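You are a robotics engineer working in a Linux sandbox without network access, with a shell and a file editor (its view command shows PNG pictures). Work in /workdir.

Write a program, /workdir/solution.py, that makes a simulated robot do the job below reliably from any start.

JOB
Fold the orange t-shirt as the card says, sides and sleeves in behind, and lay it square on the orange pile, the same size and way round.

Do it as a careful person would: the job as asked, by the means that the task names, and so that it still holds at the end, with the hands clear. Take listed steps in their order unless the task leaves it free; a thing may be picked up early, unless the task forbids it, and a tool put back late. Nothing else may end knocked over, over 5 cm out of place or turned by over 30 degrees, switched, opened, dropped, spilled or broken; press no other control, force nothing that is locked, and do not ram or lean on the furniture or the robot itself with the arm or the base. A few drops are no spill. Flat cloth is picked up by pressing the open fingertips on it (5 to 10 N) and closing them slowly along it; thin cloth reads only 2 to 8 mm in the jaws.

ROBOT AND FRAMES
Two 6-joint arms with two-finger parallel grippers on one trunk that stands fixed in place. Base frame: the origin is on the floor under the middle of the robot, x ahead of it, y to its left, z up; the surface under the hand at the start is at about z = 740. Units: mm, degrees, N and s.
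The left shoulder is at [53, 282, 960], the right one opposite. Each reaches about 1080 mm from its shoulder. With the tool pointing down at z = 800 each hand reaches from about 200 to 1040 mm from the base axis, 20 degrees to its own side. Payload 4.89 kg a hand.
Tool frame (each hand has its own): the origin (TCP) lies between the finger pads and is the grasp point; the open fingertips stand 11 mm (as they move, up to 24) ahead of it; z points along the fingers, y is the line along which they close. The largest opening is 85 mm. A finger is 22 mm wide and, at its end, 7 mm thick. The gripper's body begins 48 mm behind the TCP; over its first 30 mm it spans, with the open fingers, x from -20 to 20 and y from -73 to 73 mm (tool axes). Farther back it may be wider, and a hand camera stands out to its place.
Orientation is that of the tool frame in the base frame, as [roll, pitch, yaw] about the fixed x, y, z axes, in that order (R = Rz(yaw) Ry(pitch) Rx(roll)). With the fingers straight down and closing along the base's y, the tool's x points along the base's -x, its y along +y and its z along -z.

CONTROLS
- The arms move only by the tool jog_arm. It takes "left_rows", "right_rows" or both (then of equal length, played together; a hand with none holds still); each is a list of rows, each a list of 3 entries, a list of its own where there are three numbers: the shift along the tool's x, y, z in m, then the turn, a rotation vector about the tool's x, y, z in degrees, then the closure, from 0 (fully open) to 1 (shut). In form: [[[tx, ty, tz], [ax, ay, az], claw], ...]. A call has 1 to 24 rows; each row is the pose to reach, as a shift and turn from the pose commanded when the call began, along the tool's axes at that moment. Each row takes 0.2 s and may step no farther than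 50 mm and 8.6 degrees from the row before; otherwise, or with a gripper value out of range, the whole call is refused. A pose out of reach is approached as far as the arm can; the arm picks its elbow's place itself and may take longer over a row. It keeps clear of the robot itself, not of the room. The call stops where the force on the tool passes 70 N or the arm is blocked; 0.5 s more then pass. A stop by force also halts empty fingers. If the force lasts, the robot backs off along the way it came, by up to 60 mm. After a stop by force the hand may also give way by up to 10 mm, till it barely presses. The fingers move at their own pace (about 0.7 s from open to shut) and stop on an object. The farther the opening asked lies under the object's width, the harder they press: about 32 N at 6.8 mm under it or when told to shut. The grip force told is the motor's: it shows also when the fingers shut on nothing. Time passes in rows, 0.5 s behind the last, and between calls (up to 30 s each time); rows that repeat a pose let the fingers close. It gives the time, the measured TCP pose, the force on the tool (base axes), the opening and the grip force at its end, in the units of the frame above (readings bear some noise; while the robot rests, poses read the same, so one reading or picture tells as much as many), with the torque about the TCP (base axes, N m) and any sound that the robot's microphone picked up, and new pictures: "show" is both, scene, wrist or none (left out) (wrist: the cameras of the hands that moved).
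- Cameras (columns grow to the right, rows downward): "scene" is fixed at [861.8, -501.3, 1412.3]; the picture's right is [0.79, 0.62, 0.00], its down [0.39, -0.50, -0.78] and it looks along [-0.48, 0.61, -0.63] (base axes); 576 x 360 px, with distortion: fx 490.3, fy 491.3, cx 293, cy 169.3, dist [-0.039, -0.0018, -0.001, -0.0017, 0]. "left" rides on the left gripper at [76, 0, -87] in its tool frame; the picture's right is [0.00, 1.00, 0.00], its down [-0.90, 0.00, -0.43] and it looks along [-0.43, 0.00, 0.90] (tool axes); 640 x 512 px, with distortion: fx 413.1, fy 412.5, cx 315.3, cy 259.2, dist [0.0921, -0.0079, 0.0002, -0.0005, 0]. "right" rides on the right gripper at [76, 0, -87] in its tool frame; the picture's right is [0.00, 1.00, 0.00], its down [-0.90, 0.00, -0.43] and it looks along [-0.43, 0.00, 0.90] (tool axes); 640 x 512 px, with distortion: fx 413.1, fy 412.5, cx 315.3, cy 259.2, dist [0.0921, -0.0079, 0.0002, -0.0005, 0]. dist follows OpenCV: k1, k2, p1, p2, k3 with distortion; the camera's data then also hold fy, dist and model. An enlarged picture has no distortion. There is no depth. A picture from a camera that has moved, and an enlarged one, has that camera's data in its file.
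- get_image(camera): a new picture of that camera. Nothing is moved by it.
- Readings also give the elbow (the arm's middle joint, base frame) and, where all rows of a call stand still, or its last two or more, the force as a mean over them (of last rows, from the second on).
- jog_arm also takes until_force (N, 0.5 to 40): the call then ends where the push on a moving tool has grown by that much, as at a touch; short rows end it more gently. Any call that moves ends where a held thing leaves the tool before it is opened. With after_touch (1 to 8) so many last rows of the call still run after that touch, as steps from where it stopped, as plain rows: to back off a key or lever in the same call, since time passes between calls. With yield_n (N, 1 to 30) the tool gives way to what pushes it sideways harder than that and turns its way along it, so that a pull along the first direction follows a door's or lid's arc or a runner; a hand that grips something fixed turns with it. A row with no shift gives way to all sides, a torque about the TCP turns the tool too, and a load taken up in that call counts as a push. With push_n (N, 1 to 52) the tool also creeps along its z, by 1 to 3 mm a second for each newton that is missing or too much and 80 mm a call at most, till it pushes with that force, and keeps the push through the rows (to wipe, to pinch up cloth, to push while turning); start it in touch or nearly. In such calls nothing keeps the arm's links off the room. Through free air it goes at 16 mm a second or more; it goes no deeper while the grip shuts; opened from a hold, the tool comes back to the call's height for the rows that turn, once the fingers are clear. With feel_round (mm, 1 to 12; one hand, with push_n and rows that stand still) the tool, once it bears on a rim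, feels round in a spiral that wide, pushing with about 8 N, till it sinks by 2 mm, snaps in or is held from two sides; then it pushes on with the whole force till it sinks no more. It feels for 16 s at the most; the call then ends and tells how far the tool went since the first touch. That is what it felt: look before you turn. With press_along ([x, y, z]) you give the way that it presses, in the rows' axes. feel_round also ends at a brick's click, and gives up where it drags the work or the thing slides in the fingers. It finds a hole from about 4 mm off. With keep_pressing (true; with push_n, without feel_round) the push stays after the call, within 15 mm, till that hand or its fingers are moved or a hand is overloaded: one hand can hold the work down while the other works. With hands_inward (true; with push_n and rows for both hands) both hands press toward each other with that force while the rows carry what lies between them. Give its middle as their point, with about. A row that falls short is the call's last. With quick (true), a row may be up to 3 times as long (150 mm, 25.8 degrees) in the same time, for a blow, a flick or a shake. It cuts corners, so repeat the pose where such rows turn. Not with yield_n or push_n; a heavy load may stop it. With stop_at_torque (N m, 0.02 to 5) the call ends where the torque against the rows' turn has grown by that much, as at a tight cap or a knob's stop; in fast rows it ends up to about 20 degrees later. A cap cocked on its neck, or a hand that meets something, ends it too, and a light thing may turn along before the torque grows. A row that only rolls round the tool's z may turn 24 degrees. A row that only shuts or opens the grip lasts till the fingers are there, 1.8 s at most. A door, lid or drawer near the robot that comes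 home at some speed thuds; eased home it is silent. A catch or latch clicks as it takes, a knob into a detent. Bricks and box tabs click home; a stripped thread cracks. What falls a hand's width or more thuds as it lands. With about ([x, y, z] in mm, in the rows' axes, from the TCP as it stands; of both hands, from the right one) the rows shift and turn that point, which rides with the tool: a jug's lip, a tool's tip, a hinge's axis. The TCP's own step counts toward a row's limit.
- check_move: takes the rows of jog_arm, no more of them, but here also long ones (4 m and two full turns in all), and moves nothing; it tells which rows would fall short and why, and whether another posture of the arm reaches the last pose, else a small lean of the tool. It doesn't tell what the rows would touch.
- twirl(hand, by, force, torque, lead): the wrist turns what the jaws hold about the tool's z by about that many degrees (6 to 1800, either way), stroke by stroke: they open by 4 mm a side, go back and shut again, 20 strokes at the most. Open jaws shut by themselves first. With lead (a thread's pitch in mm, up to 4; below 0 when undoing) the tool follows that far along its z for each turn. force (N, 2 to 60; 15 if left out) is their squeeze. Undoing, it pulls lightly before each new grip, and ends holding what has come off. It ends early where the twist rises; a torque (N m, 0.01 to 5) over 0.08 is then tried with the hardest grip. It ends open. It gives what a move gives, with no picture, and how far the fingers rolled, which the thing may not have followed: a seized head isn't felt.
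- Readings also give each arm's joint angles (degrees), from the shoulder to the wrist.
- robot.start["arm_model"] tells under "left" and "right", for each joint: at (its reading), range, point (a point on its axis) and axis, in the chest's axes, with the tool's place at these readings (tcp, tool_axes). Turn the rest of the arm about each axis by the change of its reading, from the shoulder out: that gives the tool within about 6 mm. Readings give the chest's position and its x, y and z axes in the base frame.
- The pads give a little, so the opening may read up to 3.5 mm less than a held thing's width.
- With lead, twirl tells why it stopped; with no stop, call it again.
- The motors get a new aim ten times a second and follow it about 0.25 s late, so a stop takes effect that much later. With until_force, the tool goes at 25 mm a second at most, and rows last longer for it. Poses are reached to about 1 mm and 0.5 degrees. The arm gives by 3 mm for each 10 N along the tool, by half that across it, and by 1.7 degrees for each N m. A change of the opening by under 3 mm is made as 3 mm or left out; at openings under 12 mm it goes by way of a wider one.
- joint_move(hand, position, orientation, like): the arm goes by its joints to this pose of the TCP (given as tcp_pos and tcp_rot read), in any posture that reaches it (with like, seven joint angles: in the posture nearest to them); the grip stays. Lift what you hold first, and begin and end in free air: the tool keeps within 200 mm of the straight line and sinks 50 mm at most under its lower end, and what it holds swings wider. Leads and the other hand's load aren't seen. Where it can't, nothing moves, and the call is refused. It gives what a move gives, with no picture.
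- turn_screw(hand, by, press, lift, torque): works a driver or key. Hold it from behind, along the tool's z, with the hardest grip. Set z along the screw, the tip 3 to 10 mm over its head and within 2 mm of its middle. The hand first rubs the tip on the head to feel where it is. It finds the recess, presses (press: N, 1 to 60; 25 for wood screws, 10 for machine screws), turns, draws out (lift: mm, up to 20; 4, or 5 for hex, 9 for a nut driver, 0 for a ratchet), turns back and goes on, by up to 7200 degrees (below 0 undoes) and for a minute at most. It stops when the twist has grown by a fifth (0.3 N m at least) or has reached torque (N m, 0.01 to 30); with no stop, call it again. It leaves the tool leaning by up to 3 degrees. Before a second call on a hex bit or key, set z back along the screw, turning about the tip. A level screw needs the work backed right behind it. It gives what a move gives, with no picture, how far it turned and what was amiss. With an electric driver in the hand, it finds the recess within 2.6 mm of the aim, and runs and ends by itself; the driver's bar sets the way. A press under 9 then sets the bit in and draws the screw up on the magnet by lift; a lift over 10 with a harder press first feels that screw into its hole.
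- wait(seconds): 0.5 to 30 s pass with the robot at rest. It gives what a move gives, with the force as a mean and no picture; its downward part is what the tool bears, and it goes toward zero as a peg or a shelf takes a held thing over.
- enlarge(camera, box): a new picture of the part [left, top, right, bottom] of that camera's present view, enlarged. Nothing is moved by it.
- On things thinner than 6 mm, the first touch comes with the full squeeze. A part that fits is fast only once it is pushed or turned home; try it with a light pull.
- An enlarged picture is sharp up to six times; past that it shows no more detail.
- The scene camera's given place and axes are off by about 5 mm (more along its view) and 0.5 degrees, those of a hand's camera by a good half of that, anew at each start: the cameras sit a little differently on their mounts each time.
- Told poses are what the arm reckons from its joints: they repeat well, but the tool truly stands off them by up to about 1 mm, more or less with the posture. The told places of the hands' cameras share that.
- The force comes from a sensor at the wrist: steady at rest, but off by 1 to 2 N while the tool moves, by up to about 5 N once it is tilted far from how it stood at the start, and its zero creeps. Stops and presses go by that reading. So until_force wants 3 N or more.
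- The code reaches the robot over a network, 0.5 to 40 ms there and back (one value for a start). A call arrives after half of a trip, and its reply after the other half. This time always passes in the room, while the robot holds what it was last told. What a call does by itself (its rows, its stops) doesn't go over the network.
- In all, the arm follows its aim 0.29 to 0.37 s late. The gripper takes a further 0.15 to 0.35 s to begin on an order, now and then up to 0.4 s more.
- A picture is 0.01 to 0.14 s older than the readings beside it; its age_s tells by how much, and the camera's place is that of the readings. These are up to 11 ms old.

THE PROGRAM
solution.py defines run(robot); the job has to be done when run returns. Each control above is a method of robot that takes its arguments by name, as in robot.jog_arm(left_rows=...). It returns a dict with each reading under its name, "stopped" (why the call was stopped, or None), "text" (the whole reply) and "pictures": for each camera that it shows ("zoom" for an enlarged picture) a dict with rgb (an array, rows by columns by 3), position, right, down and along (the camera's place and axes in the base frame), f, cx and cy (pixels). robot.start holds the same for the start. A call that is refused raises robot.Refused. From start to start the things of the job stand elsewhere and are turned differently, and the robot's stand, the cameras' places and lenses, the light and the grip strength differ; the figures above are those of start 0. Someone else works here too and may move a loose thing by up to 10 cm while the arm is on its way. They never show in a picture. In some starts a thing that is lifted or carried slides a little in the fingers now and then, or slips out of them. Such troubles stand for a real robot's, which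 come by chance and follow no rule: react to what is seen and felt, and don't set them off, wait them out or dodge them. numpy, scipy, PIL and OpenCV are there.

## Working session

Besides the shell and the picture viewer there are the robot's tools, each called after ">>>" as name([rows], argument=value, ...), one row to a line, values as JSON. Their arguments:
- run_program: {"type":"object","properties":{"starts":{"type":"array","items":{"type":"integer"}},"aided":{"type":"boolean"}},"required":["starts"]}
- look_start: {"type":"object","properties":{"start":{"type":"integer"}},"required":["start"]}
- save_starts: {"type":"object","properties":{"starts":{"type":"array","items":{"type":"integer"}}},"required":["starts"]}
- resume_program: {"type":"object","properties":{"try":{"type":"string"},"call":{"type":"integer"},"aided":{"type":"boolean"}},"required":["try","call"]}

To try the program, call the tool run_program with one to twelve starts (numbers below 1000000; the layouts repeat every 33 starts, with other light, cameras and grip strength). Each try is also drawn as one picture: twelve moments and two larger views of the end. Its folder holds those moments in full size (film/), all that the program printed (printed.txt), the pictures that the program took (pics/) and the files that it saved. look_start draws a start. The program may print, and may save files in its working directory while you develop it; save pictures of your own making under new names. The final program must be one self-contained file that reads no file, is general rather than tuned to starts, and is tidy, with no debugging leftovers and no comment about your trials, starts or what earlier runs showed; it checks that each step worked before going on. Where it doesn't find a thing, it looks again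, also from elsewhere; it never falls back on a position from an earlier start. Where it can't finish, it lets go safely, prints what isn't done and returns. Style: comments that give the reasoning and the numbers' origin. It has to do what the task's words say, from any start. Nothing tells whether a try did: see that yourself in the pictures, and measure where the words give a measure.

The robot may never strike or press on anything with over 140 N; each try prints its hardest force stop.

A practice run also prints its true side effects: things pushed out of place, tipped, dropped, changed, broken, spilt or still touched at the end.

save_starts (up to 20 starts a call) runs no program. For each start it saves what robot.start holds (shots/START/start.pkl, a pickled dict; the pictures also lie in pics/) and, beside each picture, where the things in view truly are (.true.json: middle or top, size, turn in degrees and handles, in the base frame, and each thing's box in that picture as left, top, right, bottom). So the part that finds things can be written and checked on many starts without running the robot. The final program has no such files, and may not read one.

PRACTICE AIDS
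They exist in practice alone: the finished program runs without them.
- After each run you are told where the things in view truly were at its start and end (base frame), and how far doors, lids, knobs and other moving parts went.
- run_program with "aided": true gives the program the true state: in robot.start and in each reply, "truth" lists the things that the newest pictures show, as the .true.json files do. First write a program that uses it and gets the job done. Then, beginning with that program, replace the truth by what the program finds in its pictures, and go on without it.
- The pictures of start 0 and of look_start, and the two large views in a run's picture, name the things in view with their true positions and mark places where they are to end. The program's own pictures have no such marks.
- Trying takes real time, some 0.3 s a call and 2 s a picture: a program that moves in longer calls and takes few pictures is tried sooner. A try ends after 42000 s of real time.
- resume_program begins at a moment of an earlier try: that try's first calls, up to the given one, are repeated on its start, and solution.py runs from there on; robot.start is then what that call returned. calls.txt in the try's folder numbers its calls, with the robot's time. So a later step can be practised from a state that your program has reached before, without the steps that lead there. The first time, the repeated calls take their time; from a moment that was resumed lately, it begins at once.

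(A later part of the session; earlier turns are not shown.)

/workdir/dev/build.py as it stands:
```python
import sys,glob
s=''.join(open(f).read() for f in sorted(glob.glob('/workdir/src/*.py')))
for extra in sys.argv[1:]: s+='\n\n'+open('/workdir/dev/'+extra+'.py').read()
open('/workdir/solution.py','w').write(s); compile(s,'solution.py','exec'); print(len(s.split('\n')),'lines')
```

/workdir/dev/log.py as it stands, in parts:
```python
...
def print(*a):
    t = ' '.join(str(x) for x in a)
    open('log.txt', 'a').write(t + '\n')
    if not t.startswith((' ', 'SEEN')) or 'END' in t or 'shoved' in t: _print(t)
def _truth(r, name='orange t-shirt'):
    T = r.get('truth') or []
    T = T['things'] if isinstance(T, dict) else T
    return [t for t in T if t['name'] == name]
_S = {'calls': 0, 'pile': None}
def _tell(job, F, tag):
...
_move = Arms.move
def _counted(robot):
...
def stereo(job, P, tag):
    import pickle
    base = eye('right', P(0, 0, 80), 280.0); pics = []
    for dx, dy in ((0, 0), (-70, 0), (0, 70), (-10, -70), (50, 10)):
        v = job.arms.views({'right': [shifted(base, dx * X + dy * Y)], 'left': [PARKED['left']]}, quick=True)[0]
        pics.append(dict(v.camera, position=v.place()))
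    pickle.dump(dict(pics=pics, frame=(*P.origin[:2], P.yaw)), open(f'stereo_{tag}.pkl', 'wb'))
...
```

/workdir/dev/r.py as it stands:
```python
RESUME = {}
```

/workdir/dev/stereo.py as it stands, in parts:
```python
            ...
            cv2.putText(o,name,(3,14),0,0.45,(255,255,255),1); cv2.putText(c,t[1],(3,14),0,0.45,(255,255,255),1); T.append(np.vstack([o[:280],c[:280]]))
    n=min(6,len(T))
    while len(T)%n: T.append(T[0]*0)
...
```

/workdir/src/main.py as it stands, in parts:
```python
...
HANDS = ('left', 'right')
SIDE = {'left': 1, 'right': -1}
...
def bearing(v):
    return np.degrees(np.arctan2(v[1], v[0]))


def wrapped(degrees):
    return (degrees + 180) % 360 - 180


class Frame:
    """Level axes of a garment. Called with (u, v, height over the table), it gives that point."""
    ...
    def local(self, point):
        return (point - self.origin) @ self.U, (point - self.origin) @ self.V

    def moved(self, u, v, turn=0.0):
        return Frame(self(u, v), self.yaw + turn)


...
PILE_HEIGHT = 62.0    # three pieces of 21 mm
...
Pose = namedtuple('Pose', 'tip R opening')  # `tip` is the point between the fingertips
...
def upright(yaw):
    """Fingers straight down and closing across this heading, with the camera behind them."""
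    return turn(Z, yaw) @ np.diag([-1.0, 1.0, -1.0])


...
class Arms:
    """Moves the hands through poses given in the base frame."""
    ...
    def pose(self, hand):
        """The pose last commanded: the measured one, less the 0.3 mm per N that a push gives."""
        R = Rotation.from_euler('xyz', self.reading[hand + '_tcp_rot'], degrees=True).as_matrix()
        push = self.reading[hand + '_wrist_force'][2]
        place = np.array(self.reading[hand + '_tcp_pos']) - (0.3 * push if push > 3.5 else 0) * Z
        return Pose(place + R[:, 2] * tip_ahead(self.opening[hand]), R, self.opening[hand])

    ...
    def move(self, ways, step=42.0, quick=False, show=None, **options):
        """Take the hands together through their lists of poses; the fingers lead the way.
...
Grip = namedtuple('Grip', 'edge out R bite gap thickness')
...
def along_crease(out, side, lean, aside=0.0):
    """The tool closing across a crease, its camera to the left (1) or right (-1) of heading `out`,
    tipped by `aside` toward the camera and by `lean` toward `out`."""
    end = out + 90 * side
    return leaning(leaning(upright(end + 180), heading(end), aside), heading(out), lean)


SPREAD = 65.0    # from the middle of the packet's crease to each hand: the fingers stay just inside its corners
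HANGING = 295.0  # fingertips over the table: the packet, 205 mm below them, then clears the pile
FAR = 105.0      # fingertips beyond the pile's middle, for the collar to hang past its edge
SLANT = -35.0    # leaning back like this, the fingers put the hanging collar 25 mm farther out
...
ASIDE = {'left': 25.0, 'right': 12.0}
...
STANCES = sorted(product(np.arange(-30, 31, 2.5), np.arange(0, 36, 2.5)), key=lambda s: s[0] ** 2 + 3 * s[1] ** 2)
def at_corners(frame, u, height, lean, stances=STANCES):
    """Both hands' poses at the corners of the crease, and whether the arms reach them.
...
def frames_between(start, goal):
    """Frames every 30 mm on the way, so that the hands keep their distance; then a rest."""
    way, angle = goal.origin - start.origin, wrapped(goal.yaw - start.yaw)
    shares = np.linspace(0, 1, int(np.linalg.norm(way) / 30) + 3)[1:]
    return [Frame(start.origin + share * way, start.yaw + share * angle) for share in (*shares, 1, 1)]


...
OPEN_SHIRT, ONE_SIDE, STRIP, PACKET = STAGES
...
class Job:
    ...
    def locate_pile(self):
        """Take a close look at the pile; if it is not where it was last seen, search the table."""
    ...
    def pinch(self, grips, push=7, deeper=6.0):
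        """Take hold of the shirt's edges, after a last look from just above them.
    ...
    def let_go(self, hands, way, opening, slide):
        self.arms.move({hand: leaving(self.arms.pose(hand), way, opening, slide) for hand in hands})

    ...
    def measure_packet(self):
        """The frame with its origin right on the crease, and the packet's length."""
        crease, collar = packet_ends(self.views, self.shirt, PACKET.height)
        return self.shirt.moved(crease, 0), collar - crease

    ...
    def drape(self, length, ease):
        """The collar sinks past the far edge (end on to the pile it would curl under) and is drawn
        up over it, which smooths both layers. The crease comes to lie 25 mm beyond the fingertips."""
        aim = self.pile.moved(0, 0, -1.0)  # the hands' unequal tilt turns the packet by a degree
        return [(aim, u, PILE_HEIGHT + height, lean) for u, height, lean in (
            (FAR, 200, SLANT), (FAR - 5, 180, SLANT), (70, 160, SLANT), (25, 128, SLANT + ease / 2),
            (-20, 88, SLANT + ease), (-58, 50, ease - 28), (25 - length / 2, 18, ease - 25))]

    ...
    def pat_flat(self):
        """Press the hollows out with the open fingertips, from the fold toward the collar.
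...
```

View /workdir/dev/v.png

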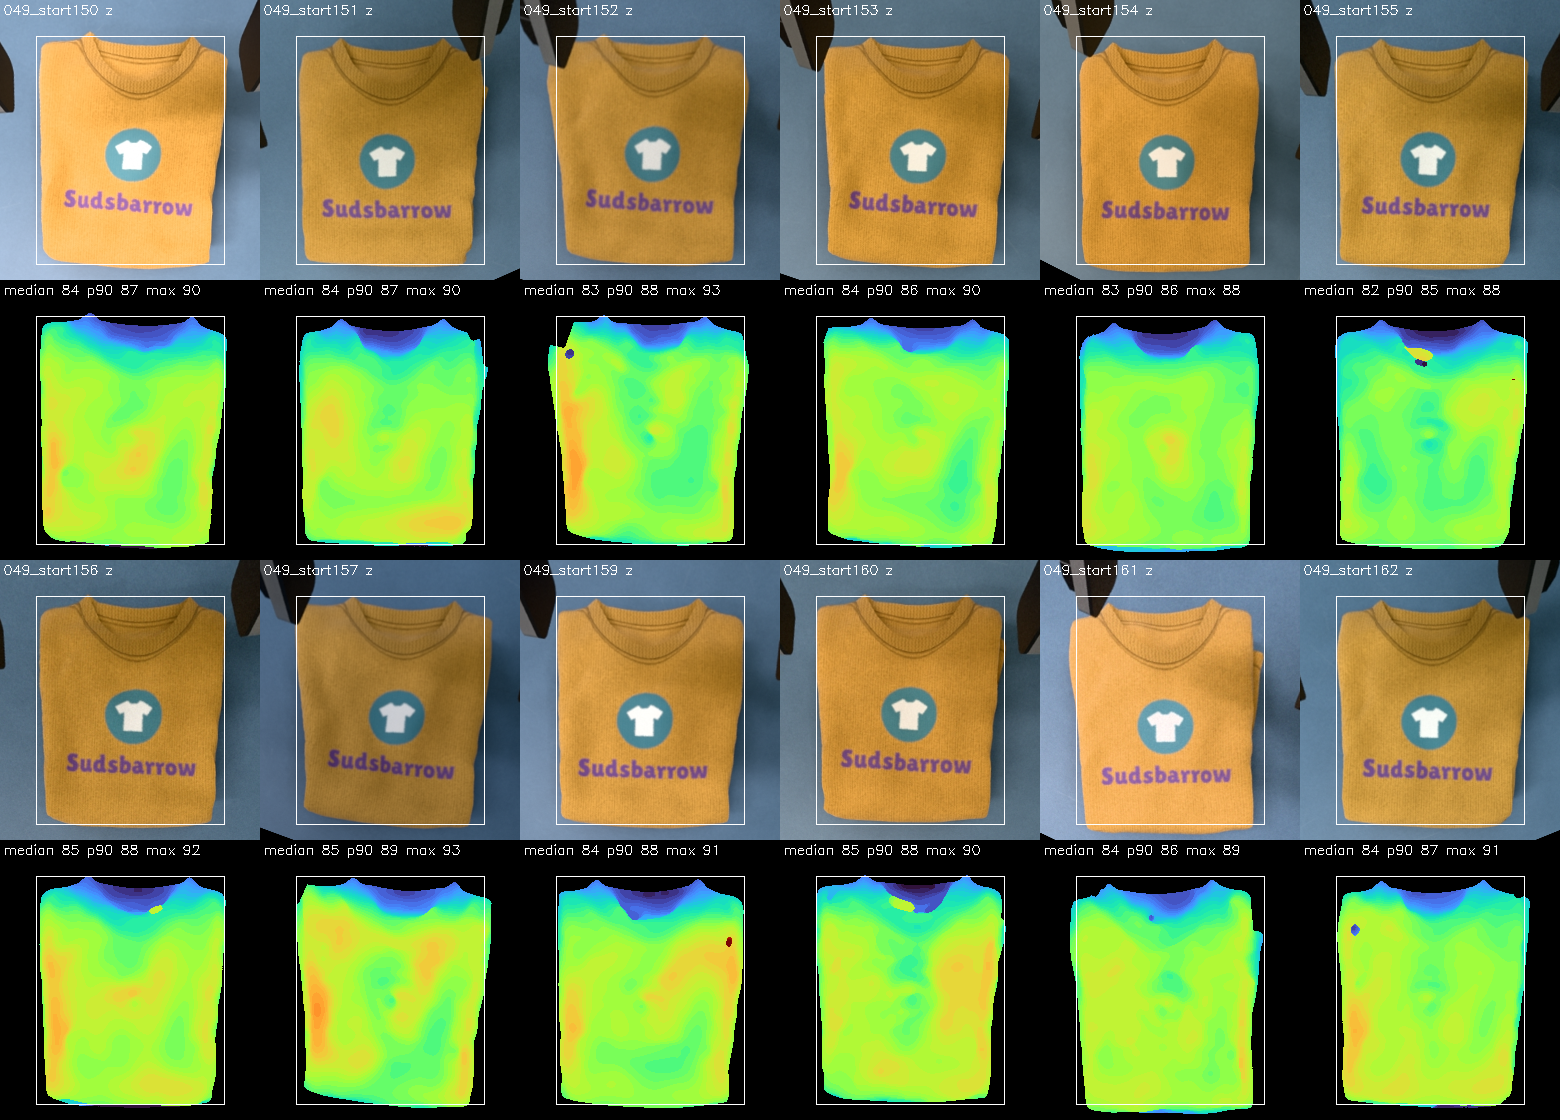

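```bash
cd /workdir && head -24 runs/049_start155/log.txt | cut -c1-260; for s in 152 157 161 153; do echo == $s; grep -A1 "SEEN" runs/049_start$s/log.txt | grep -v "^--" | tail -9 | cut -c1-250; grep "pinched\|holds" runs/049_start$s/log.txt | tail -2; done
```

```text
      print False [ 527.2 -310.4    0. ] err [ 0.9 51.7 -4. ]
      print True [ 533.2 -364.9    3.7] err [ 3.  -3.1 -0.3]
      mismatch 0.00 refit 
SEEN open shirt [437.5 121.1] -18.0 t 1.7 call 1 edges  [-1,-1,-2,-3,-3] [None,None,None,None,None] [-1,-1,-1,-2,-3] [-3,1,4,0,0] [1,0,0,0,-1] [-2,-2,-2,-3,-3] [-2,-1,-2,-3,-3]
      seen truth own [[-3, -161, 2], [-2, 172, 2], [345, 255, 3], [343, -249, 3]] neck [432, 3, 2] corners [[345, 255, 3], [-2, 172, 2], [-3, -161, 2], [343, -249, 3]] top 8.0
      mismatch 0.00 refit 
SEEN open shirt [437.4 126. ] -18.5 t 8.3 call 4 edges  [-1,-2,-2,-2,-1] [2,1,1,1,1] [0,2,2,2,0] [1,3,3,3,2] [1,1,1,0,0] [-1,-2,-2,-2,-2] [0,0,0,0,0]
      seen truth own [[0, -165, 2], [-1, 167, 2], [345, 253, 3], [347, -251, 3]] neck [434, 1, 2] corners [[345, 253, 3], [-1, 167, 2], [0, -165, 2], [347, -251, 3]] top 8.0
   offsets [[2.1, -1.3, -7.9], [2.3, -2.2, -5.3]]
      print True [ 529.  -361.6    3.7] err [-0.9  0.5 -0.3]
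   room 25.0
      mismatch 0.01 refit [-1.4  2.3  0.1]
   pinched t 18.8 call 8 l: w 1.6 g 29.6 F [-1.0, 1.7, 8.2] r: w 2.0 g 29.9 F [0.9, 2.9, 6.4]
   holds t 21.1 call 9 l: w 1.6 g 29.8 F [-1.6, 0.8, 1.1] r: w 2.0 g 29.8 F [-0.1, 0.0, 0.8]
   !! right hand out of reach, approached as far as the arm can: row 8 (row 8: the arm would meet the other arm; short by 23.0 mm and 1.0 degrees)
Trouble with the open shirt: a pose was out of reach
   !! right hand out of reach, approached as far as the arm can: row 5 (row 5: the arm would meet the other arm; short by 5.0 mm and 0.0 degrees)
While backing off: a pose was out of reach
      mismatch 0.00 refit 
      mismatch 0.00 refit 
SEEN open shirt [442.2 149.7] -20.1 t 27.6 call 12 edges  [-7,-5,-4,-2,-1] [2,-1,-1,0,-1] [-4,1,2,1,-1] [0,2,2,2,2] [0,0,0,0,0] [-2,-2,-2,-2,-2] [0,0,0,-1,-1]
      seen truth own [[1, -165, 2], [5, 158, 6], [344, 248, 2], [347, -250, 3]] neck [432, 3, 2] corners [[344, 248, 2], [5, 158, 6], [1, -165, 2], [347, -250, 3]] top 13.0
   room 0.0
      mismatch 0.01 refit [-0.  -0.3  0.6]
== 152
      seen truth own [[-1, -167, 2], [-1, 166, 2], [345, 253, 4], [346, -252, 3]] neck [434, 0, 2] corners [[346, -252, 3], [345, 253, 4], [-1, 166, 2], [-1, -167, 2]] top 8.0
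SEEN shirt with one side folded [417.1 -65.5] 1.6 t 29.5 call 12 edges  [-1,-1,-1,0,-1] [0,2,2,2,2] [-1,0,0,0,0] [-2,-2,-2,-2,-2] [0,0,0,0,1]
      seen truth own [[-1, -166, 2], [9, -2, 15], [350, -68, 11], [347, -252, 2]] neck [432, 1, 2] corners [[347, -252, 2], [428, 83, 4], [-2, 73, 12], [-1, -166, 2]] top 19.0
SEEN shirt with both sides folded [415.7 -69.1] 2.4 t 44.7 call 18 edges  [4,2,1,2,1] [1,0,2,3,4] [-1,-2,-2,-2,-2]
      seen truth own [[9, -4, 12], [12, 28, 15], [350, -61, 10], [349, 63, 16]] neck [433, -3, 2] corners [[428, -85, 3], [427, 87, 9], [2, 80, 10], [0, -81, 8]] top 30.0
SEEN folded packet [635.3 -59.7] 2.4 t 62.5 call 24 edges  [3,2,2,2,0] [1,1,2,3,4] [-2,-2,-1,-2,-2]
      seen truth own [[202, -6, 4], [205, 18, 5], [131, -62, 9], [132, 63, 12]] neck [213, -3, 2] corners [[208, -85, 2], [207, 88, 5], [3, 83, 24], [2, -83, 10]] top 33.0
SEEN folded packet [748.9  30.8] 187.1 t 85.8 call 32 edges  [1,1,1,1,0] [0,1,1,0,1] [0,1,4,2,2]
      seen truth own [[203, -4, 4], [206, 17, 5], [138, -64, 8], [137, 62, 13]] neck [217, -2, 2] corners [[4, 81, 18], [6, -82, 9], [215, -85, 5], [208, 89, 4]] top 34.0
   pinched t 96.6 call 36 l: w 7.2 g 19.8 F [2.6, -0.4, 10.9] r: w 7.6 g 24.9 F [3.5, 1.6, 8.3]
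   holds t 109.8 call 41 l: w 5.1 g 35.5 F [0.7, -0.2, 0.1] r: w 6.8 g 22.9 F [0.5, -0.8, 2.7]
== 157
      seen truth own [[0, -168, 2], [-1, 165, 2], [345, 253, 3], [346, -252, 3]] neck [433, 0, 2] corners [[346, -252, 3], [345, 253, 3], [-1, 165, 2], [0, -168, 2]] top 8.0
SEEN shirt with one side folded [517.8  88.4] 7.1 t 27.9 call 11 edges  [0,-1,-1,-1,0] [0,2,2,2,2] [-1,0,0,0,0] [-1,-2,-2,-2,-2] [0,0,0,0,1]
      seen truth own [[1, -168, 2], [9, 5, 16], [351, -68, 10], [348, -252, 2]] neck [433, 2, 2] corners [[348, -252, 2], [429, 83, 7], [-1, 76, 4], [1, -168, 2]] top 22.0
SEEN shirt with both sides folded [515.9  86.4] 7.5 t 44.6 call 17 edges  [2,1,0,0,-1] [0,-1,0,3,5] [-3,-2,-2,-2,0]
      seen truth own [[11, -5, 10], [9, 17, 16], [350, -67, 9], [358, 64, 12]] neck [433, 2, 2] corners [[425, -89, 6], [430, 84, 5], [1, 79, 4], [4, -85, 10]] top 26.0
SEEN folded packet [739.7 114.1] 8.2 t 62.4 call 23 edges  [4,2,0,0,-1] [0,0,0,1,3] [-4,-2,-1,-1,-3]
      seen truth own [[203, -8, 4], [200, 15, 4], [129, -67, 8], [135, 65, 10]] neck [210, 3, 2] corners [[204, -88, 4], [206, 84, 4], [3, 82, 19], [6, -83, 26]] top 39.0
SEEN folded packet [827.6 103.3] 198.5 t 87.2 call 31 edges  [2,0,-2,-2,-1] [-1,1,0,0,-1] [0,0,4,4,2]
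      seen truth own [[205, -7, 4], [201, 14, 4], [135, -67, 7], [139, 65, 10]] neck [215, 4, 2] corners [[7, 81, 15], [8, -79, 24], [210, -86, 9], [209, 87, 4]] top 40.0
   pinched t 98.6 call 35 l: w 6.4 g 18.7 F [2.8, 0.2, 8.5] r: w 7.2 g 22.9 F [2.8, 1.5, 9.1]
   holds t 111.8 call 40 l: w 5.2 g 28.5 F [1.0, -0.2, 1.0] r: w 6.8 g 20.7 F [1.3, 0.4, -0.3]
== 161
      seen truth own [[1, -167, 2], [0, 166, 2], [347, 251, 3], [347, -253, 3]] neck [434, -1, 2] corners [[347, -253, 3], [347, 251, 3], [0, 166, 2], [1, -167, 2]] top 8.0
SEEN shirt with one side folded [375.6 139.5] 10.5 t 27.9 call 11 edges  [0,0,-1,-1,0] [0,2,2,2,2] [0,0,0,0,0] [0,-1,-1,-1,-1] [0,0,0,0,1]
      seen truth own [[1, -167, 2], [14, 4, 11], [350, -65, 12], [348, -253, 2]] neck [434, 1, 2] corners [[348, -253, 2], [431, 82, 6], [0, 74, 10], [1, -167, 2]] top 26.0
SEEN shirt with both sides folded [373.8 138.5] 10.3 t 45.2 call 17 edges  [5,2,0,0,-2] [-1,0,1,3,4] [-1,-2,-2,-2,-2]
      seen truth own [[8, -4, 10], [13, 18, 17], [340, -58, 14], [356, 66, 13]] neck [433, -1, 2] corners [[425, -89, 10], [432, 81, 5], [4, 82, 4], [3, -82, 9]] top 24.0
SEEN folded packet [592.9 175.4] 11.0 t 63.0 call 23 edges  [4,2,1,-1,-1] [-1,-1,1,2,4] [-4,-3,-2,-2,-1]
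      seen truth own [[203, -6, 4], [200, 13, 4], [121, -59, 10], [134, 67, 11]] neck [212, 0, 2] corners [[205, -89, 8], [210, 82, 3], [1, 83, 13], [6, -84, 23]] top 35.0
SEEN folded packet [675.8 162.4] 182.4 t 88.3 call 31 edges  [2,0,-2,-3,-1] [-2,0,0,0,0] [0,2,5,3,1]
      seen truth own [[202, -5, 4], [201, 15, 4], [124, -58, 10], [137, 67, 11]] neck [215, 2, 2] corners [[2, 81, 19], [5, -78, 22], [209, -86, 12], [211, 85, 4]] top 36.0
   pinched t 99.4 call 35 l: w 7.4 g 18.8 F [3.8, -0.2, 9.6] r: w 6.6 g 27.8 F [1.5, 0.6, 10.5]
   holds t 113.0 call 42 l: w 6.6 g 16.2 F [1.2, 0.4, -0.8] r: w 6.2 g 26.1 F [0.3, 0.2, 1.9]
== 153
      seen truth own [[0, -166, 2], [-1, 167, 2], [345, 253, 3], [347, -251, 3]] neck [434, 2, 2] corners [[347, -251, 3], [345, 253, 3], [-1, 167, 2], [0, -166, 2]] top 8.0
SEEN shirt with one side folded [331.8  85.4] 11.3 t 26.1 call 11 edges  [0,0,-1,-1,1] [0,2,2,2,2] [0,0,0,0,0] [0,0,0,0,-1] [0,0,0,0,1]
      seen truth own [[1, -166, 2], [9, -1, 18], [351, -70, 10], [348, -251, 2]] neck [433, 3, 2] corners [[348, -251, 2], [429, 84, 7], [-1, 76, 11], [1, -166, 2]] top 20.0
SEEN shirt with both sides folded [330.9  83. ] 11.5 t 42.9 call 17 edges  [4,2,0,0,-2] [-1,-1,1,3,5] [-1,-2,-2,-2,-1]
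      seen truth own [[10, -5, 15], [8, 14, 16], [349, -68, 10], [352, 67, 15]] neck [432, 0, 2] corners [[428, -82, 3], [430, 83, 5], [2, 83, 6], [1, -80, 9]] top 28.0
SEEN folded packet [546.4 126.4] 11.5 t 59.9 call 23 edges  [3,2,1,-1,-1] [-1,-1,1,2,3] [-2,-1,-2,-1,-1]
      seen truth own [[203, -5, 4], [199, 26, 4], [130, -68, 10], [135, 68, 10]] neck [212, 1, 2] corners [[205, -86, 11], [210, 83, 4], [1, 84, 12], [3, -82, 8]] top 37.0
SEEN folded packet [674.7 137.4] 194.0 t 84.1 call 31 edges  [1,0,-1,-3,-2] [-1,-1,0,0,1] [0,2,5,3,1]
      seen truth own [[201, -6, 4], [199, 22, 4], [132, -71, 10], [136, 64, 11]] neck [215, -2, 2] corners [[4, 81, 19], [4, -81, 8], [212, -83, 5], [210, 81, 3]] top 38.0
   pinched t 94.8 call 35 l: w 6.7 g 22.5 F [2.4, 0.9, 9.1] r: w 7.8 g 25.6 F [3.5, -0.2, 8.5]
   holds t 107.2 call 40 l: w 5.2 g 43.0 F [0.5, 1.3, 1.6] r: w 7.0 g 23.2 F [0.1, 0.6, -0.3]
```

```bash
cd /workdir && cat dev/need.py && cat > dev/corr.py <<'EOF'
import sys,glob,re,os; sys.path.insert(0,'/workdir/src')
from main import *
for a in sys.argv[1:]:
  for d in sorted(glob.glob(f'/workdir/runs/{a}*')):
    f=d+'/log.txt' if os.path.exists(d+'/log.txt') else d+'/printed.txt'; t=open(f).read()
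    end=re.findall(r'END truth own (\[\[.*?\]\]) neck (\[.*?\]) corners (\[\[.*?\]\]) top (\S+)',t)
    if not end: continue
    own,neck,cor,top=[np.array(eval(x)) for x in end[-1]]
    pre=t[:t.rfind('pinched')]; p=[float(x) for x in re.findall(r'print True \[(.*?)\]',pre)[-1].split()]
    P=Frame(p[:2],p[2]); st=next((s for s in STANCES if at_corners(P,FAR,HANGING,SLANT,[s])[1]),None)
    beside = next((v for v in range(90, 300, 30) if at_corners(P.moved(FAR, v), 0, HANGING, 0, STANCES[:1])[1]), 300)
    hi=cor[cor[:,0]>0]; lo=cor[cor[:,0]<0]; hi=hi[np.argsort(-hi[:,1])]; lo=lo[np.argsort(-lo[:,1])]
    w=re.findall(r'l: w (\S+) .* r: w (\S+) ',t[t.rfind('pinched'):])[:2]
    print(d.split('/')[-1][:3],d.split('start')[-1].ljust(3),np.round(p).astype(int),'st',tuple(float(x) for x in st),'bes',beside,'| slv',own[2,0],own[3,0],'hem',own[0,1],own[1,1],'| W',hi[0,1]-hi[1,1],lo[0,1]-lo[1,1],'shear',hi[0,0]-hi[1,0],lo[0,0]-lo[1,0],'v',hi[:,1].mean(),lo[:,1].mean(),'u',int(neck[0]),lo[:,0].mean(),'top',int(top),'w',*[x for y in w for x in y])
EOF
python3 dev/corr.py 039 040 041 042 045 049
```

```text
import sys; sys.path.insert(0,'dev')
from layouts import LAYOUTS
exec(open('src/main.py').read())
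for k,L in enumerate(LAYOUTS):
    P=Frame(L[3:5],L[5]); st=None
    for s in STANCES:
        if at_corners(P,FAR,HANGING,SLANT,[s])[1]: st=s; break
    out=[]
    for lim in ((0,0),(-10,5),(-15,7.5),(-20,12.5)):
        out.append(next(v for v in range(0,400,5) if at_corners(P.moved(0,v),FAR,HANGING,SLANT,[lim])[1]))
    if st!=(0,0): print(k,L[3:],'stance',None if st is None else tuple(map(float,st)),'push for limits',out)Traceback (most recent call last):
  File "/workdir/dev/corr.py", line 14, in <module>
    print(d.split('/')[-1][:3],d.split('start')[-1].ljust(3),np.round(p).astype(int),'st',tuple(float(x) for x in st),'bes',beside,'| slv',own[2,0],own[3,0],'hem',own[0,1],own[1,1],'| W',hi[0,1]-hi[1,1],lo[0,1]-lo[1,1],'shear',hi[0,0]-hi[1,0],lo[0,0]-lo[1,0],'v',hi[:,1].mean(),lo[:,1].mean(),'u',int(neck[0]),lo[:,0].mean(),'top',int(top),'w',*[x for y in w for x in y])
                                                                                                                  ^^
TypeError: 'NoneType' object is not iterable
```

```bash
cd /workdir && sed -i 's/\[s\])\[1\]),None)/[s])[1]),(99,99))/' dev/corr.py && python3 dev/corr.py 039 040 041 042 045 049
```

```text
039 38  [ 520 -559  -25] st (99.0, 99.0) bes 300 | slv 51 55 hem 30 -24 | W 192 161 shear 13 9 v -7.0 1.5 u 102 -106.5 top 107 w 6.5 7.9 5.0 6.8
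039 39  [ 700 -498   27] st (-2.5, 22.5) bes 120 | slv 48 46 hem 46 -44 | W 192 159 shear 11 4 v -4.0 3.5 u 107 -109.0 top 98 w 6.7 7.0 6.1 6.7
039 41  [ 611 -404  -28] st (-7.5, 0.0) bes 300 | slv 48 35 hem 36 -22 | W 190 162 shear -8 -4 v 9.0 2.0 u 109 -107.0 top 93 w 7.2 8.0 6.1 6.8
039 50  [ 528 -476   20] st (0.0, 0.0) bes 90 | slv 25 24 hem 18 -20 | W 173 173 shear -3 -3 v 4.5 1.5 u 100 -114.5 top 93 w 6.8 7.5 6.4 6.8
039 52  [ 546 -444  -22] st (0.0, 0.0) bes 300 | slv 51 56 hem 27 -43 | W 202 149 shear -1 -5 v 6.0 -4.5 u 106 -113.5 top 93 w 8.9 7.3 7.6 6.9
039 55  [ 650 -501   26] st (-2.5, 12.5) bes 90 | slv 50 45 hem 21 -34 | W 191 164 shear 5 9 v -4.5 6.0 u 108 -104.5 top 98 w 7.5 8.1 6.4 7.2
039 56  [ 528 -360    4] st (0.0, 0.0) bes 90 | slv 39 38 hem 28 -22 | W 193 162 shear -1 3 v 2.5 4.0 u 105 -112.5 top 91 w 7.1 8.0 6.8 6.8
039 73  [ 609 -467   24] st (0.0, 0.0) bes 90 | slv 43 49 hem 21 -20 | W 193 167 shear 11 10 v -0.5 1.5 u 108 -107.0 top 94 w 6.8 7.6 5.9 6.8
040 33  [ 674 -400   -2] st (-2.5, 0.0) bes 210 | slv 48 43 hem 42 -39 | W 194 164 shear 1 5 v 7.0 5.0 u 109 -109.5 top 93 w 7.6 7.6 6.8 6.8
040 55  [ 650 -501   26] st (-2.5, 12.5) bes 90 | slv 44 43 hem 30 -23 | W 182 152 shear 7 0 v -2.0 0.0 u 106 -112.0 top 94 w 7.2 8.4 6.4 7.5
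041 32  [ 804 -471   19] st (99.0, 99.0) bes 240 | slv -3 -46 hem 22 -45 | W 156 165 shear 29 5 v -23.0 0.5 u 25 -128.5 top 115 w 7.1 6.8 6.5 6.5
041 5   [ 519 -561  -25] st (99.0, 99.0) bes 300 | slv 36 21 hem 30 -29 | W 173 152 shear 11 4 v -6.5 -5.0 u 92 -108.0 top 102 w 5.1 7.5 4.4 6.5
041 59  [ 559 -450   -5] st (0.0, 0.0) bes 120 | slv 37 40 hem 27 -42 | W 183 155 shear 8 -2 v -3.5 -3.5 u 110 -99.0 top 93 w 6.5 6.8 6.0 6.5
041 66  [ 674 -404   -2] st (-5.0, 0.0) bes 210 | slv 26 33 hem 17 -34 | W 169 158 shear 4 2 v 0.5 -4.0 u 103 -106.0 top 94 w 6.8 7.5 6.0 7.3
042 32  [ 768 -381   22] st (-7.5, 5.0) bes 120 | slv 47 48 hem 22 -44 | W 183 156 shear 3 5 v 3.5 2.0 u 111 -103.5 top 96 w 6.8 7.8 5.9 6.8
042 5   [ 558 -465  -21] st (-7.5, 0.0) bes 300 | slv 31 31 hem 22 -33 | W 171 162 shear -6 -2 v 4.5 -3.0 u 103 -105.0 top 93 w 6.5 7.1 6.1 6.5
045 133 [ 547 -481    4] st (0.0, 0.0) bes 90 | slv 31 37 hem 26 -23 | W 182 161 shear 4 1 v 0.0 -0.5 u 106 -106.5 top 93 w 7.2 8.3 6.8 7.6
045 135 [ 603 -466  -19] st (-17.5, 5.0) bes 300 | slv 30 28 hem 29 -27 | W 179 163 shear -7 -4 v 7.5 -4.5 u 110 -106.0 top 96 w 7.5 7.5 6.8 6.8
045 136 [ 514 -278    0] st (0.0, 0.0) bes 90 | slv 34 39 hem 39 -38 | W 182 161 shear -2 -5 v 6.0 -2.5 u 106 -101.5 top 96 w 6.6 6.2 6.2 5.9
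045 138 [ 677 -457   32] st (0.0, 7.5) bes 90 | slv 53 47 hem 35 -38 | W 190 151 shear 12 3 v -4.0 -5.5 u 110 -105.5 top 95 w 6.8 7.9 5.8 6.8
045 139 [ 611 -467   24] st (0.0, 0.0) bes 90 | slv 29 30 hem 40 -39 | W 171 164 shear -9 5 v 6.5 1.0 u 106 -106.5 top 92 w 6.7 7.3 6.4 6.7
045 141 [ 596 -422   10] st (0.0, 0.0) bes 90 | slv 34 30 hem 27 -19 | W 180 161 shear -10 -2 v 6.0 -2.5 u 101 -104.0 top 100 w 6.3 7.6 5.2 6.7
045 142 [ 494 -372   -9] st (0.0, 0.0) bes 90 | slv 27 37 hem 40 -25 | W 180 162 shear -5 5 v 9.0 -2.0 u 103 -105.5 top 95 w 7.2 7.6 6.4 7.2
045 143 [ 624 -365  -12] st (0.0, 0.0) bes 270 | slv 35 27 hem 36 -50 | W 174 157 shear 1 2 v 2.0 -3.5 u 104 -107.0 top 95 w 7.1 8.3 6.0 7.7
045 144 [ 578 -365    0] st (0.0, 0.0) bes 90 | slv 37 46 hem 28 -36 | W 181 161 shear -7 -2 v 5.5 -1.5 u 106 -102.0 top 97 w 5.5 6.4 5.3 5.9
045 146 [ 508 -364   -6] st (0.0, 0.0) bes 90 | slv 33 27 hem 30 -32 | W 172 163 shear -5 -7 v 2.0 -2.5 u 106 -103.5 top 96 w 6.0 6.4 6.0 6.0
045 147 [ 556 -437    6] st (0.0, 0.0) bes 90 | slv 26 26 hem 25 -19 | W 181 159 shear 0 0 v 4.5 -0.5 u 103 -105.0 top 100 w 7.7 8.3 7.2 7.2
045 148 [ 661 -474   12] st (-12.5, 7.5) bes 150 | slv 51 38 hem 40 -28 | W 181 148 shear 0 -8 v 1.5 -7.0 u 110 -100.0 top 96 w 6.3 6.0 5.1 5.7
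049 150 [ 599 -353   -6] st (0.0, 0.0) bes 90 | slv 46 49 hem 33 -47 | W 192 160 shear 9 8 v -6.0 1.0 u 115 -107.0 top 91 w 7.2 7.9 6.5 7.2
049 151 [ 546 -444  -23] st (0.0, 0.0) bes 300 | slv 39 38 hem 22 -34 | W 181 161 shear 1 2 v 0.5 2.5 u 108 -110.0 top 90 w 6.8 7.2 6.4 6.8
049 152 [ 607 -448   16] st (0.0, 0.0) bes 90 | slv 50 72 hem 55 -40 | W 192 161 shear 5 10 v -1.0 2.5 u 114 -106.0 top 92 w 7.2 7.6 5.1 6.8
049 153 [ 523 -274   17] st (0.0, 0.0) bes 90 | slv 43 39 hem 31 -35 | W 192 162 shear 6 16 v -5.0 4.0 u 113 -106.0 top 91 w 6.7 7.8 5.2 7.0
049 154 [ 638 -484   28] st (0.0, 7.5) bes 90 | slv 43 20 hem 18 -27 | W 173 161 shear -2 4 v -0.5 3.5 u 108 -111.0 top 90 w 8.1 8.4 6.9 7.2
049 155 [ 529 -362    3] st (0.0, 0.0) bes 90 | slv 48 37 hem 22 -54 | W 200 164 shear 3 7 v -2.0 6.0 u 110 -111.5 top 89 w 7.2 7.9 6.8 7.2
049 156 [ 584 -359   -8] st (0.0, 0.0) bes 90 | slv 45 44 hem 42 -41 | W 191 161 shear 1 6 v -1.5 1.5 u 112 -108.0 top 92 w 6.7 7.0 5.8 6.4
049 157 [ 711 -395   19] st (0.0, 0.0) bes 90 | slv 48 69 hem 46 -40 | W 200 163 shear 9 18 v -6.0 4.5 u 110 -105.0 top 94 w 6.4 7.2 5.2 6.8
049 159 [ 600 -394   10] st (0.0, 0.0) bes 90 | slv 45 31 hem 27 -46 | W 190 166 shear 11 6 v -3.0 5.0 u 109 -108.0 top 91 w 7.1 7.1 6.4 6.4
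049 160 [ 678 -394   -1] st (-2.5, 0.0) bes 210 | slv 42 52 hem 36 -52 | W 191 161 shear 5 7 v -0.5 2.5 u 113 -106.5 top 89 w 7.2 6.8 6.0 6.8
049 161 [ 519 -348   24] st (0.0, 0.0) bes 90 | slv 31 39 hem 40 -39 | W 183 163 shear -6 -2 v 8.5 1.5 u 108 -116.0 top 86 w 7.4 6.6 6.6 6.2
049 162 [ 519 -399  -21] st (0.0, 0.0) bes 210 | slv 48 39 hem 34 -30 | W 192 162 shear 3 2 v -5.0 4.0 u 107 -110.0 top 91 w 7.6 7.1 6.9 6.9
```

```bash
cd /workdir && grep "offsets" runs/049_start152/log.txt runs/049_start157/log.txt runs/049_start161/log.txt; cat > dev/mkres.py <<'EOF'
import sys,re,numpy as np
d,stage_i=sys.argv[1],int(sys.argv[2]); t=open(f'/workdir/runs/{d}/log.txt').read()
seen=re.findall(r'SEEN (.*?) \[(.*?)\] (\S+) t \S+ call (\d+)',t); s=seen[stage_i]
names=['open shirt','shirt with one side folded','shirt with both sides folded','folded packet']
p=[float(x) for x in re.findall(r'print True \[(.*?)\]',t[t.find('offsets'):])[0].split()]
R=dict(pile=p,nearest=400.0,stage=names.index(s[0]),shirt=[*map(float,s[1].split()),float(s[2])],call=int(s[3]),offsets=eval(re.findall(r'offsets (.*)',t)[0]))
open('/workdir/dev/r.py','w').write('RESUME = '+repr(R)+'\n'); print(R)
EOF
python3 dev/mkres.py 049_start152 -1
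cat > dev/hang.py <<'EOF'
def _watch(self, ways, step=42.0, quick=False, show=None, **o):
    job = _S['job']; held = all(self.opening[h] == 0 for h in HANDS) and job.stage is PACKET
    _move(self, ways, step, quick, show or ('wrist' if held else None), **o)
    def tell(tag):
        a, b = (self.pose(h).tip for h in HANDS); F = Frame((a + b) / 2, bearing(a - b) - 90)
        t = _truth(self.reading)
        if t:
            t = t[0]; uv = lambda p: [int(round(x)) for x in (*F.local(np.array(p)), p[2] - (a[2] + b[2]) / 2)]
            print('HANG', tag, self.reading['time_s'], [uv(c) for c in t['own_corners']], 'neck', uv(t['neck']), [self.reading[h + '_opening'] for h in HANDS])
    if held and all(self.opening[h] == 0 for h in HANDS):
        tell('moved')
        if not _S.get('waited'):
            _S['waited'] = True
            for k in range(2):
                _move(self, {h: [self.pose(h)] * 8 for h in HANDS}, show='wrist'); tell('waited')
Arms.move = _watch
EOF
python3 dev/build.py log r resume hang
```

```text
runs/049_start152/log.txt:   offsets [[-1.0, -1.2, -5.2], [0.8, -1.1, -4.1]]
runs/049_start157/log.txt:   offsets [[1.6, -0.1, 1.3], [2.0, -0.3, 6.2]]
runs/049_start161/log.txt:   offsets [[5.1, 0.7, -0.6], [-0.3, -3.3, -11.3]]
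{'pile': [606.7, -448.3, 16.0], 'nearest': 400.0, 'stage': 3, 'shirt': [748.9, 30.8, 187.1], 'call': 32, 'offsets': [[-1.0, -1.2, -5.2], [0.8, -1.1, -4.1]]}
1061 lines
```

>>> resume_program(try="049_start152", call=32, aided=true)

```text
start 152: the program ran to its end; ended at 157 s after 29 calls; force stops 0; side effects: none; picture: runs/050_start152/film.png
truly, at the start (base frame, mm): orange t-shirt middle [649.0, -61.0, 742.0], its own corners (two of the hem, then the upper outer ends) [[423.0, -235.0, 742.0], [413.0, 98.0, 742.0], [756.0, 195.0, 744.0], [772.0, -310.0, 743.0]], the middle of its top edge [852.0, -55.0, 742.0], 100% lying open; folded orange t-shirt middle [606.0, -448.0, 792.0], turned -74.0 degrees; folded orange t-shirt middle [610.0, -440.0, 771.0], turned -72.0 degrees; folded orange t-shirt middle [607.0, -446.0, 750.0], turned -75.0 degrees
truly, at the end (base frame, mm): orange t-shirt middle [603.0, -447.0, 813.0], its own corners (two of the hem, then the upper outer ends) [[672.0, -365.0, 805.0], [684.0, -469.0, 813.0], [644.0, -386.0, 817.0], [678.0, -461.0, 810.0]], the middle of its top edge [721.0, -427.0, 802.0], 29% lying open; folded orange t-shirt middle [606.0, -448.0, 792.0], turned -74.0 degrees; folded orange t-shirt middle [610.0, -440.0, 771.0], turned -72.0 degrees; folded orange t-shirt middle [607.0, -446.0, 750.0], turned -75.0 degrees
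HANG moved 99.6 [[-21, 32, -190], [-21, -37, -182], [9, 55, -139], [-9, -59, -141]] neck [12, -7, -212] [5.5, 7.2]
HANG waited 101.9 [[-12, 31, -190], [-17, -37, -182], [14, 55, -138], [-6, -59, -141]] neck [16, -8, -212] [5.5, 7.2]
HANG waited 104.2 [[-14, 30, -190], [-17, -37, -182], [14, 55, -138], [-6, -59, -141]] neck [15, -8, -212] [5.5, 7.2]
HANG moved 107.8 [[-13, 34, -191], [-17, -38, -183], [12, 55, -138], [-6, -56, -144]] neck [15, -7, -212] [5.5, 6.8]
HANG moved 110.5 [[-2, 56, -198], [-1, -38, -187], [14, 53, -140], [6, -35, -161]] neck [33, -8, -208] [5.1, 6.8]
HANG moved 114.6 [[174, 65, -15], [158, -41, -5], [141, 52, 0], [155, -30, -10]] neck [204, -5, -18] [5.1, 6.8]
Not done: the shirt is not neatly on its pile (it lies 5 mm along and -8 mm across from the middle of the pile, turned by -6 degrees).
      END truth own [[86, 62, 65], [69, -42, 73], [54, 49, 77], [66, -32, 70]] neck [116, -12, 62] corners [[103, -101, 65], [113, 81, 91], [-99, 82, 75], [-111, -79, 82]] top 93.0
```

```bash
cd /workdir && cat > dev/hang2.py <<'EOF'
_S['waited'] = True
def lay_on_pile(self):
    packet, length = self.measure_packet()
    here = Frame(packet(), wrapped(packet.yaw + 180))
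    self.locate_pile()
    def carry(points, step, show=None):
        rows = [at_corners(*point)[0] for point in points]
        self.arms.move({hand: [row[hand] for row in rows] for hand in HANDS}, step=step, show=show)
    self.pinch({hand: Grip(here(0, SIDE[hand] * SPREAD), here.U, along_crease(here.yaw, SIDE[hand], 12, ASIDE[hand]), 36.0, 16.0, 6.0)
                for hand in HANDS}, push=9, deeper=0)
    carry([(here, *point) for point in ((-36, 40, 12), (-60, 130, 5), (-120, 200, 0), (-150, HANGING, 0))], 35.0)
    here = here.moved(-150, 0)
    goal = self.pile.moved(FAR, 90)
    carry([(frame, 0, HANGING, 0) for frame in frames_between(here, goal)], 42.0, 'wrist')
    for lean in (-10, -20, -27, -35):
        print('lean', lean)
        carry([(goal, 0, HANGING, l) for l in np.linspace(lean + 7, lean, 6)], 30.0)
    print('sideways')
    carry([(frame, 0, HANGING, SLANT) for frame in frames_between(goal, self.pile.moved(FAR, 0))], 15.0)
    pts = self.drape(length, 0)
    for p in pts[1:]:
        print('drape', p[1:]); carry([p], 22.0)
    self.laid = True
    self.let_go(HANDS, -self.pile.U, 34.0, 40.0)
Job.lay_on_pile = lay_on_pile
Job.pat_flat = lambda self: None
def inspect(job): _tell(job, _S['pile'], 'END')
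EOF
python3 dev/build.py log r resume hang hang2
```

```text
1090 lines
```

>>> resume_program(try="049_start152", call=32, aided=true)

```text
start 152: the program ran to its end; ended at 126 s after 19 calls; force stops 0; side effects: none; picture: runs/051_start152/film.png
truly, at the start (base frame, mm): orange t-shirt middle [649.0, -61.0, 742.0], its own corners (two of the hem, then the upper outer ends) [[423.0, -235.0, 742.0], [413.0, 98.0, 742.0], [756.0, 195.0, 744.0], [772.0, -310.0, 743.0]], the middle of its top edge [852.0, -55.0, 742.0], 100% lying open; folded orange t-shirt middle [606.0, -448.0, 792.0], turned -74.0 degrees; folded orange t-shirt middle [610.0, -440.0, 771.0], turned -72.0 degrees; folded orange t-shirt middle [607.0, -446.0, 750.0], turned -75.0 degrees
truly, at the end (base frame, mm): orange t-shirt middle [601.0, -450.0, 815.0], its own corners (two of the hem, then the upper outer ends) [[673.0, -387.0, 805.0], [680.0, -454.0, 818.0], [645.0, -389.0, 820.0], [666.0, -479.0, 812.0]], the middle of its top edge [716.0, -423.0, 803.0], 28% lying open; folded orange t-shirt middle [606.0, -448.0, 792.0], turned -74.0 degrees; folded orange t-shirt middle [610.0, -440.0, 771.0], turned -72.0 degrees; folded orange t-shirt middle [607.0, -446.0, 750.0], turned -75.0 degrees
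HANG moved 99.5 [[-20, 24, -186], [-26, -27, -174], [7, 56, -136], [-8, -62, -133]] neck [9, -5, -210] [6.5, 6.8]
HANG moved 103.2 [[-15, 30, -188], [-22, -25, -176], [11, 57, -137], [-6, -57, -138]] neck [12, -2, -211] [6.5, 6.8]
lean -10
HANG moved 105.0 [[-10, 28, -189], [-18, -28, -176], [16, 53, -137], [0, -60, -137]] neck [18, -5, -209] [6.1, 6.8]
lean -20
HANG moved 106.9 [[-7, 29, -191], [-13, -28, -177], [15, 54, -138], [5, -57, -140]] neck [23, -5, -209] [6.1, 6.8]
lean -27
HANG moved 109.4 [[-5, 30, -192], [-9, -29, -178], [16, 52, -138], [8, -55, -142]] neck [26, -6, -208] [5.1, 6.8]
lean -35
HANG moved 111.2 [[-3, 31, -192], [-6, -28, -178], [18, 52, -137], [10, -53, -143]] neck [28, -6, -206] [5.1, 6.8]
sideways
HANG moved 114.3 [[-8, 35, -193], [-5, -29, -178], [13, 49, -139], [10, -47, -147]] neck [26, -6, -206] [5.1, 6.8]
drape (100.0, 242.0, -35.0)
HANG moved 115.6 [[-7, 35, -178], [-4, -27, -178], [11, 49, -140], [10, -46, -147]] neck [26, -8, -206] [5.1, 6.8]
drape (70, 222.0, -35.0)
HANG moved 116.6 [[21, 36, -158], [26, -26, -159], [27, 48, -139], [22, -45, -138]] neck [55, -6, -202] [5.1, 6.8]
drape (25, 190.0, -35.0)
HANG moved 117.9 [[64, 37, -126], [69, -26, -126], [67, 47, -115], [53, -45, -111]] neck [96, -6, -176] [5.1, 6.8]
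drape (-20, 150.0, -35.0)
HANG moved 119.2 [[109, 39, -86], [114, -24, -85], [110, 49, -75], [92, -44, -76]] neck [148, -5, -133] [5.1, 6.8]
drape (-58, 112.0, -28)
HANG moved 120.5 [[145, 39, -48], [145, -24, -40], [136, 48, -33], [120, -45, -39]] neck [183, -2, -75] [5.1, 6.8]
drape (np.float64(-90.375), 80.0, -25)
HANG moved 121.8 [[169, 43, -15], [159, -24, -1], [141, 48, 1], [140, -44, -8]] neck [203, -3, -17] [5.1, 6.8]
The shirt is folded; it lies 6 mm along and -5 mm across from the middle of the pile, turned by -5 degrees.
      END truth own [[81, 40, 65], [69, -26, 78], [54, 46, 80], [49, -46, 72]] neck [113, -6, 63] corners [[102, -97, 68], [105, 95, 65], [-102, 79, 75], [-110, -79, 89]] top 95.0
```

```bash
cd /workdir && for s in 161 152 157; do wc -l < runs/049_start$s/calls.txt; done; cat > dev/tuck.py <<'EOF'
def run(robot):
    job = Job(_counted(robot)); arms = job.arms
    T = _truth(robot.start, 'folded orange t-shirt'); p = max(T, key=lambda t: t['centre'][2])
    P = job.pile = Frame(p['centre'], wrapped(p['yaw'] + 90))
    R = upright(P.yaw + 90)
    def at(u, v, h): return Pose(P(u, v, PILE_HEIGHT + h), R, 20.0)
    def tuck(side, to):
        arms.move({'right': [at(82, side * 130, 80)]}, quick=True)
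        way = [at(82, side * 130, 4)] * 2
        for u in (82, 40):
            way += [at(u, side * 125, 4), at(u, side * 115, 4)] + [at(u, side * (to + 11), 4)] * 3 + [at(u, side * 125, 4)]
        arms.move({'right': way + [at(40, side * 130, 80)]}, step=20.0)
    stereo(job, P, 'a'); _tell(job, P, 'END a')
    for side in (-1, 1): tuck(side, 88)
    stereo(job, P, 'b'); _tell(job, P, 'END b')
    for side in (-1, 1): tuck(side, 82)
    stereo(job, P, 'c'); _tell(job, P, 'END c')
    job.pat_flat()
    stereo(job, P, 'd'); _tell(job, P, 'END d')
EOF
python3 dev/build.py log tuck
```

```text
59
58
58
1053 lines
```

>>> resume_program(try="049_start161", call=53, aided=true)

```text
start 161: the program crashed; ended at 145 s after 0 calls; force stops 0; side effects: none; picture: runs/052_start161/film.png
truly, at the start (base frame, mm): orange t-shirt middle [606.0, 179.0, 742.0], its own corners (two of the hem, then the upper outer ends) [[410.0, -28.0, 742.0], [347.0, 299.0, 742.0], [672.0, 448.0, 743.0], [766.0, -47.0, 743.0]], the middle of its top edge [805.0, 217.0, 742.0], 100% lying open; folded orange t-shirt middle [521.0, -348.0, 792.0], turned -66.0 degrees; folded orange t-shirt middle [523.0, -346.0, 771.0], turned -65.0 degrees; folded orange t-shirt middle [521.0, -352.0, 750.0], turned -67.0 degrees
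truly, at the end (base frame, mm): orange t-shirt middle [507.0, -350.0, 813.0], its own corners (two of the hem, then the upper outer ends) [[577.0, -279.0, 810.0], [607.0, -352.0, 807.0], [523.0, -276.0, 816.0], [578.0, -379.0, 812.0]], the middle of its top edge [616.0, -297.0, 804.0], 29% lying open
Traceback (most recent call last):
  File "solution.py", line 1036, in run
    T = _truth(robot.start, 'folded orange t-shirt'); p = max(T, key=lambda t: t['centre'][2])
                                                          ~~~^^^^^^^^^^^^^^^^^^^^^^^^^^^^^^^^^
ValueError: max() iterable argument is empty
```

>>> resume_program(try="049_start152", call=52, aided=true)

```text
start 152: the program ran to its end; ended at 231 s after 41 calls; force stops 0; side effects: none; picture: runs/053_start152/film.png
truly, at the start (base frame, mm): orange t-shirt middle [649.0, -61.0, 742.0], its own corners (two of the hem, then the upper outer ends) [[423.0, -235.0, 742.0], [413.0, 98.0, 742.0], [756.0, 195.0, 744.0], [772.0, -310.0, 743.0]], the middle of its top edge [852.0, -55.0, 742.0], 100% lying open; folded orange t-shirt middle [606.0, -448.0, 792.0], turned -74.0 degrees; folded orange t-shirt middle [610.0, -440.0, 771.0], turned -72.0 degrees; folded orange t-shirt middle [607.0, -446.0, 750.0], turned -75.0 degrees
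truly, at the end (base frame, mm): orange t-shirt middle [602.0, -445.0, 813.0], its own corners (two of the hem, then the upper outer ends) [[672.0, -375.0, 807.0], [686.0, -463.0, 809.0], [639.0, -380.0, 817.0], [682.0, -453.0, 812.0]], the middle of its top edge [716.0, -421.0, 804.0], 29% lying open; folded orange t-shirt middle [606.0, -448.0, 792.0], turned -74.0 degrees; folded orange t-shirt middle [610.0, -440.0, 771.0], turned -72.0 degrees; folded orange t-shirt middle [607.0, -446.0, 750.0], turned -75.0 degrees
      END a truth own [[81, 55, 68], [73, -40, 69], [50, 55, 77], [72, -26, 72]] neck [114, -5, 64] corners [[104, -97, 66], [109, 95, 76], [-101, 83, 71], [-111, -78, 83]] top 92.0
      END b truth own [[83, 52, 67], [73, -39, 69], [50, 55, 78], [72, -26, 72]] neck [114, -5, 64] corners [[104, -94, 67], [103, 103, 70], [-101, 83, 71], [-110, -79, 83]] top 93.0
      END c truth own [[84, 50, 71], [73, -36, 69], [50, 53, 82], [72, -26, 73]] neck [115, -5, 63] corners [[103, -92, 66], [101, 100, 70], [-101, 83, 71], [-110, -79, 83]] top 95.0
      END d truth own [[84, 52, 67], [73, -36, 69], [50, 56, 77], [72, -26, 72]] neck [113, -4, 64] corners [[104, -92, 66], [102, 104, 70], [-102, 83, 70], [-111, -79, 82]] top 91.0
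```

```bash
cd /workdir && sed -i 's/n=min(6,len(T))/n=min(int(os.environ.get("N",6)),len(T))/' dev/stereo.py && N=4 python3 dev/stereo.py 052 053 | sed 's/out L.*fill/fill/'
```

```text
053_start152 a | len 227 wid 199 med 177 low 165 out 11/11 yaw 0.8 v0 0 | u -112..114 v -98..100 fill 0.86 median 79 p90 84 max 89
053_start152 b | len 226 wid 193 med 177 low 165 out 8/8 yaw 0.5 v0 0 | u -112..113 v -95..97 fill 0.88 median 79 p90 85 max 89
053_start152 c | len 226 wid 188 med 176 low 166 out 6/6 yaw 0.3 v0 0 | u -112..113 v -93..94 fill 0.90 median 80 p90 87 max 92
053_start152 d | len 229 wid 194 med 178 low 165 out 8/8 yaw 1.3 v0 1 | u -113..115 v -94..99 fill 0.87 median 79 p90 83 max 88
```

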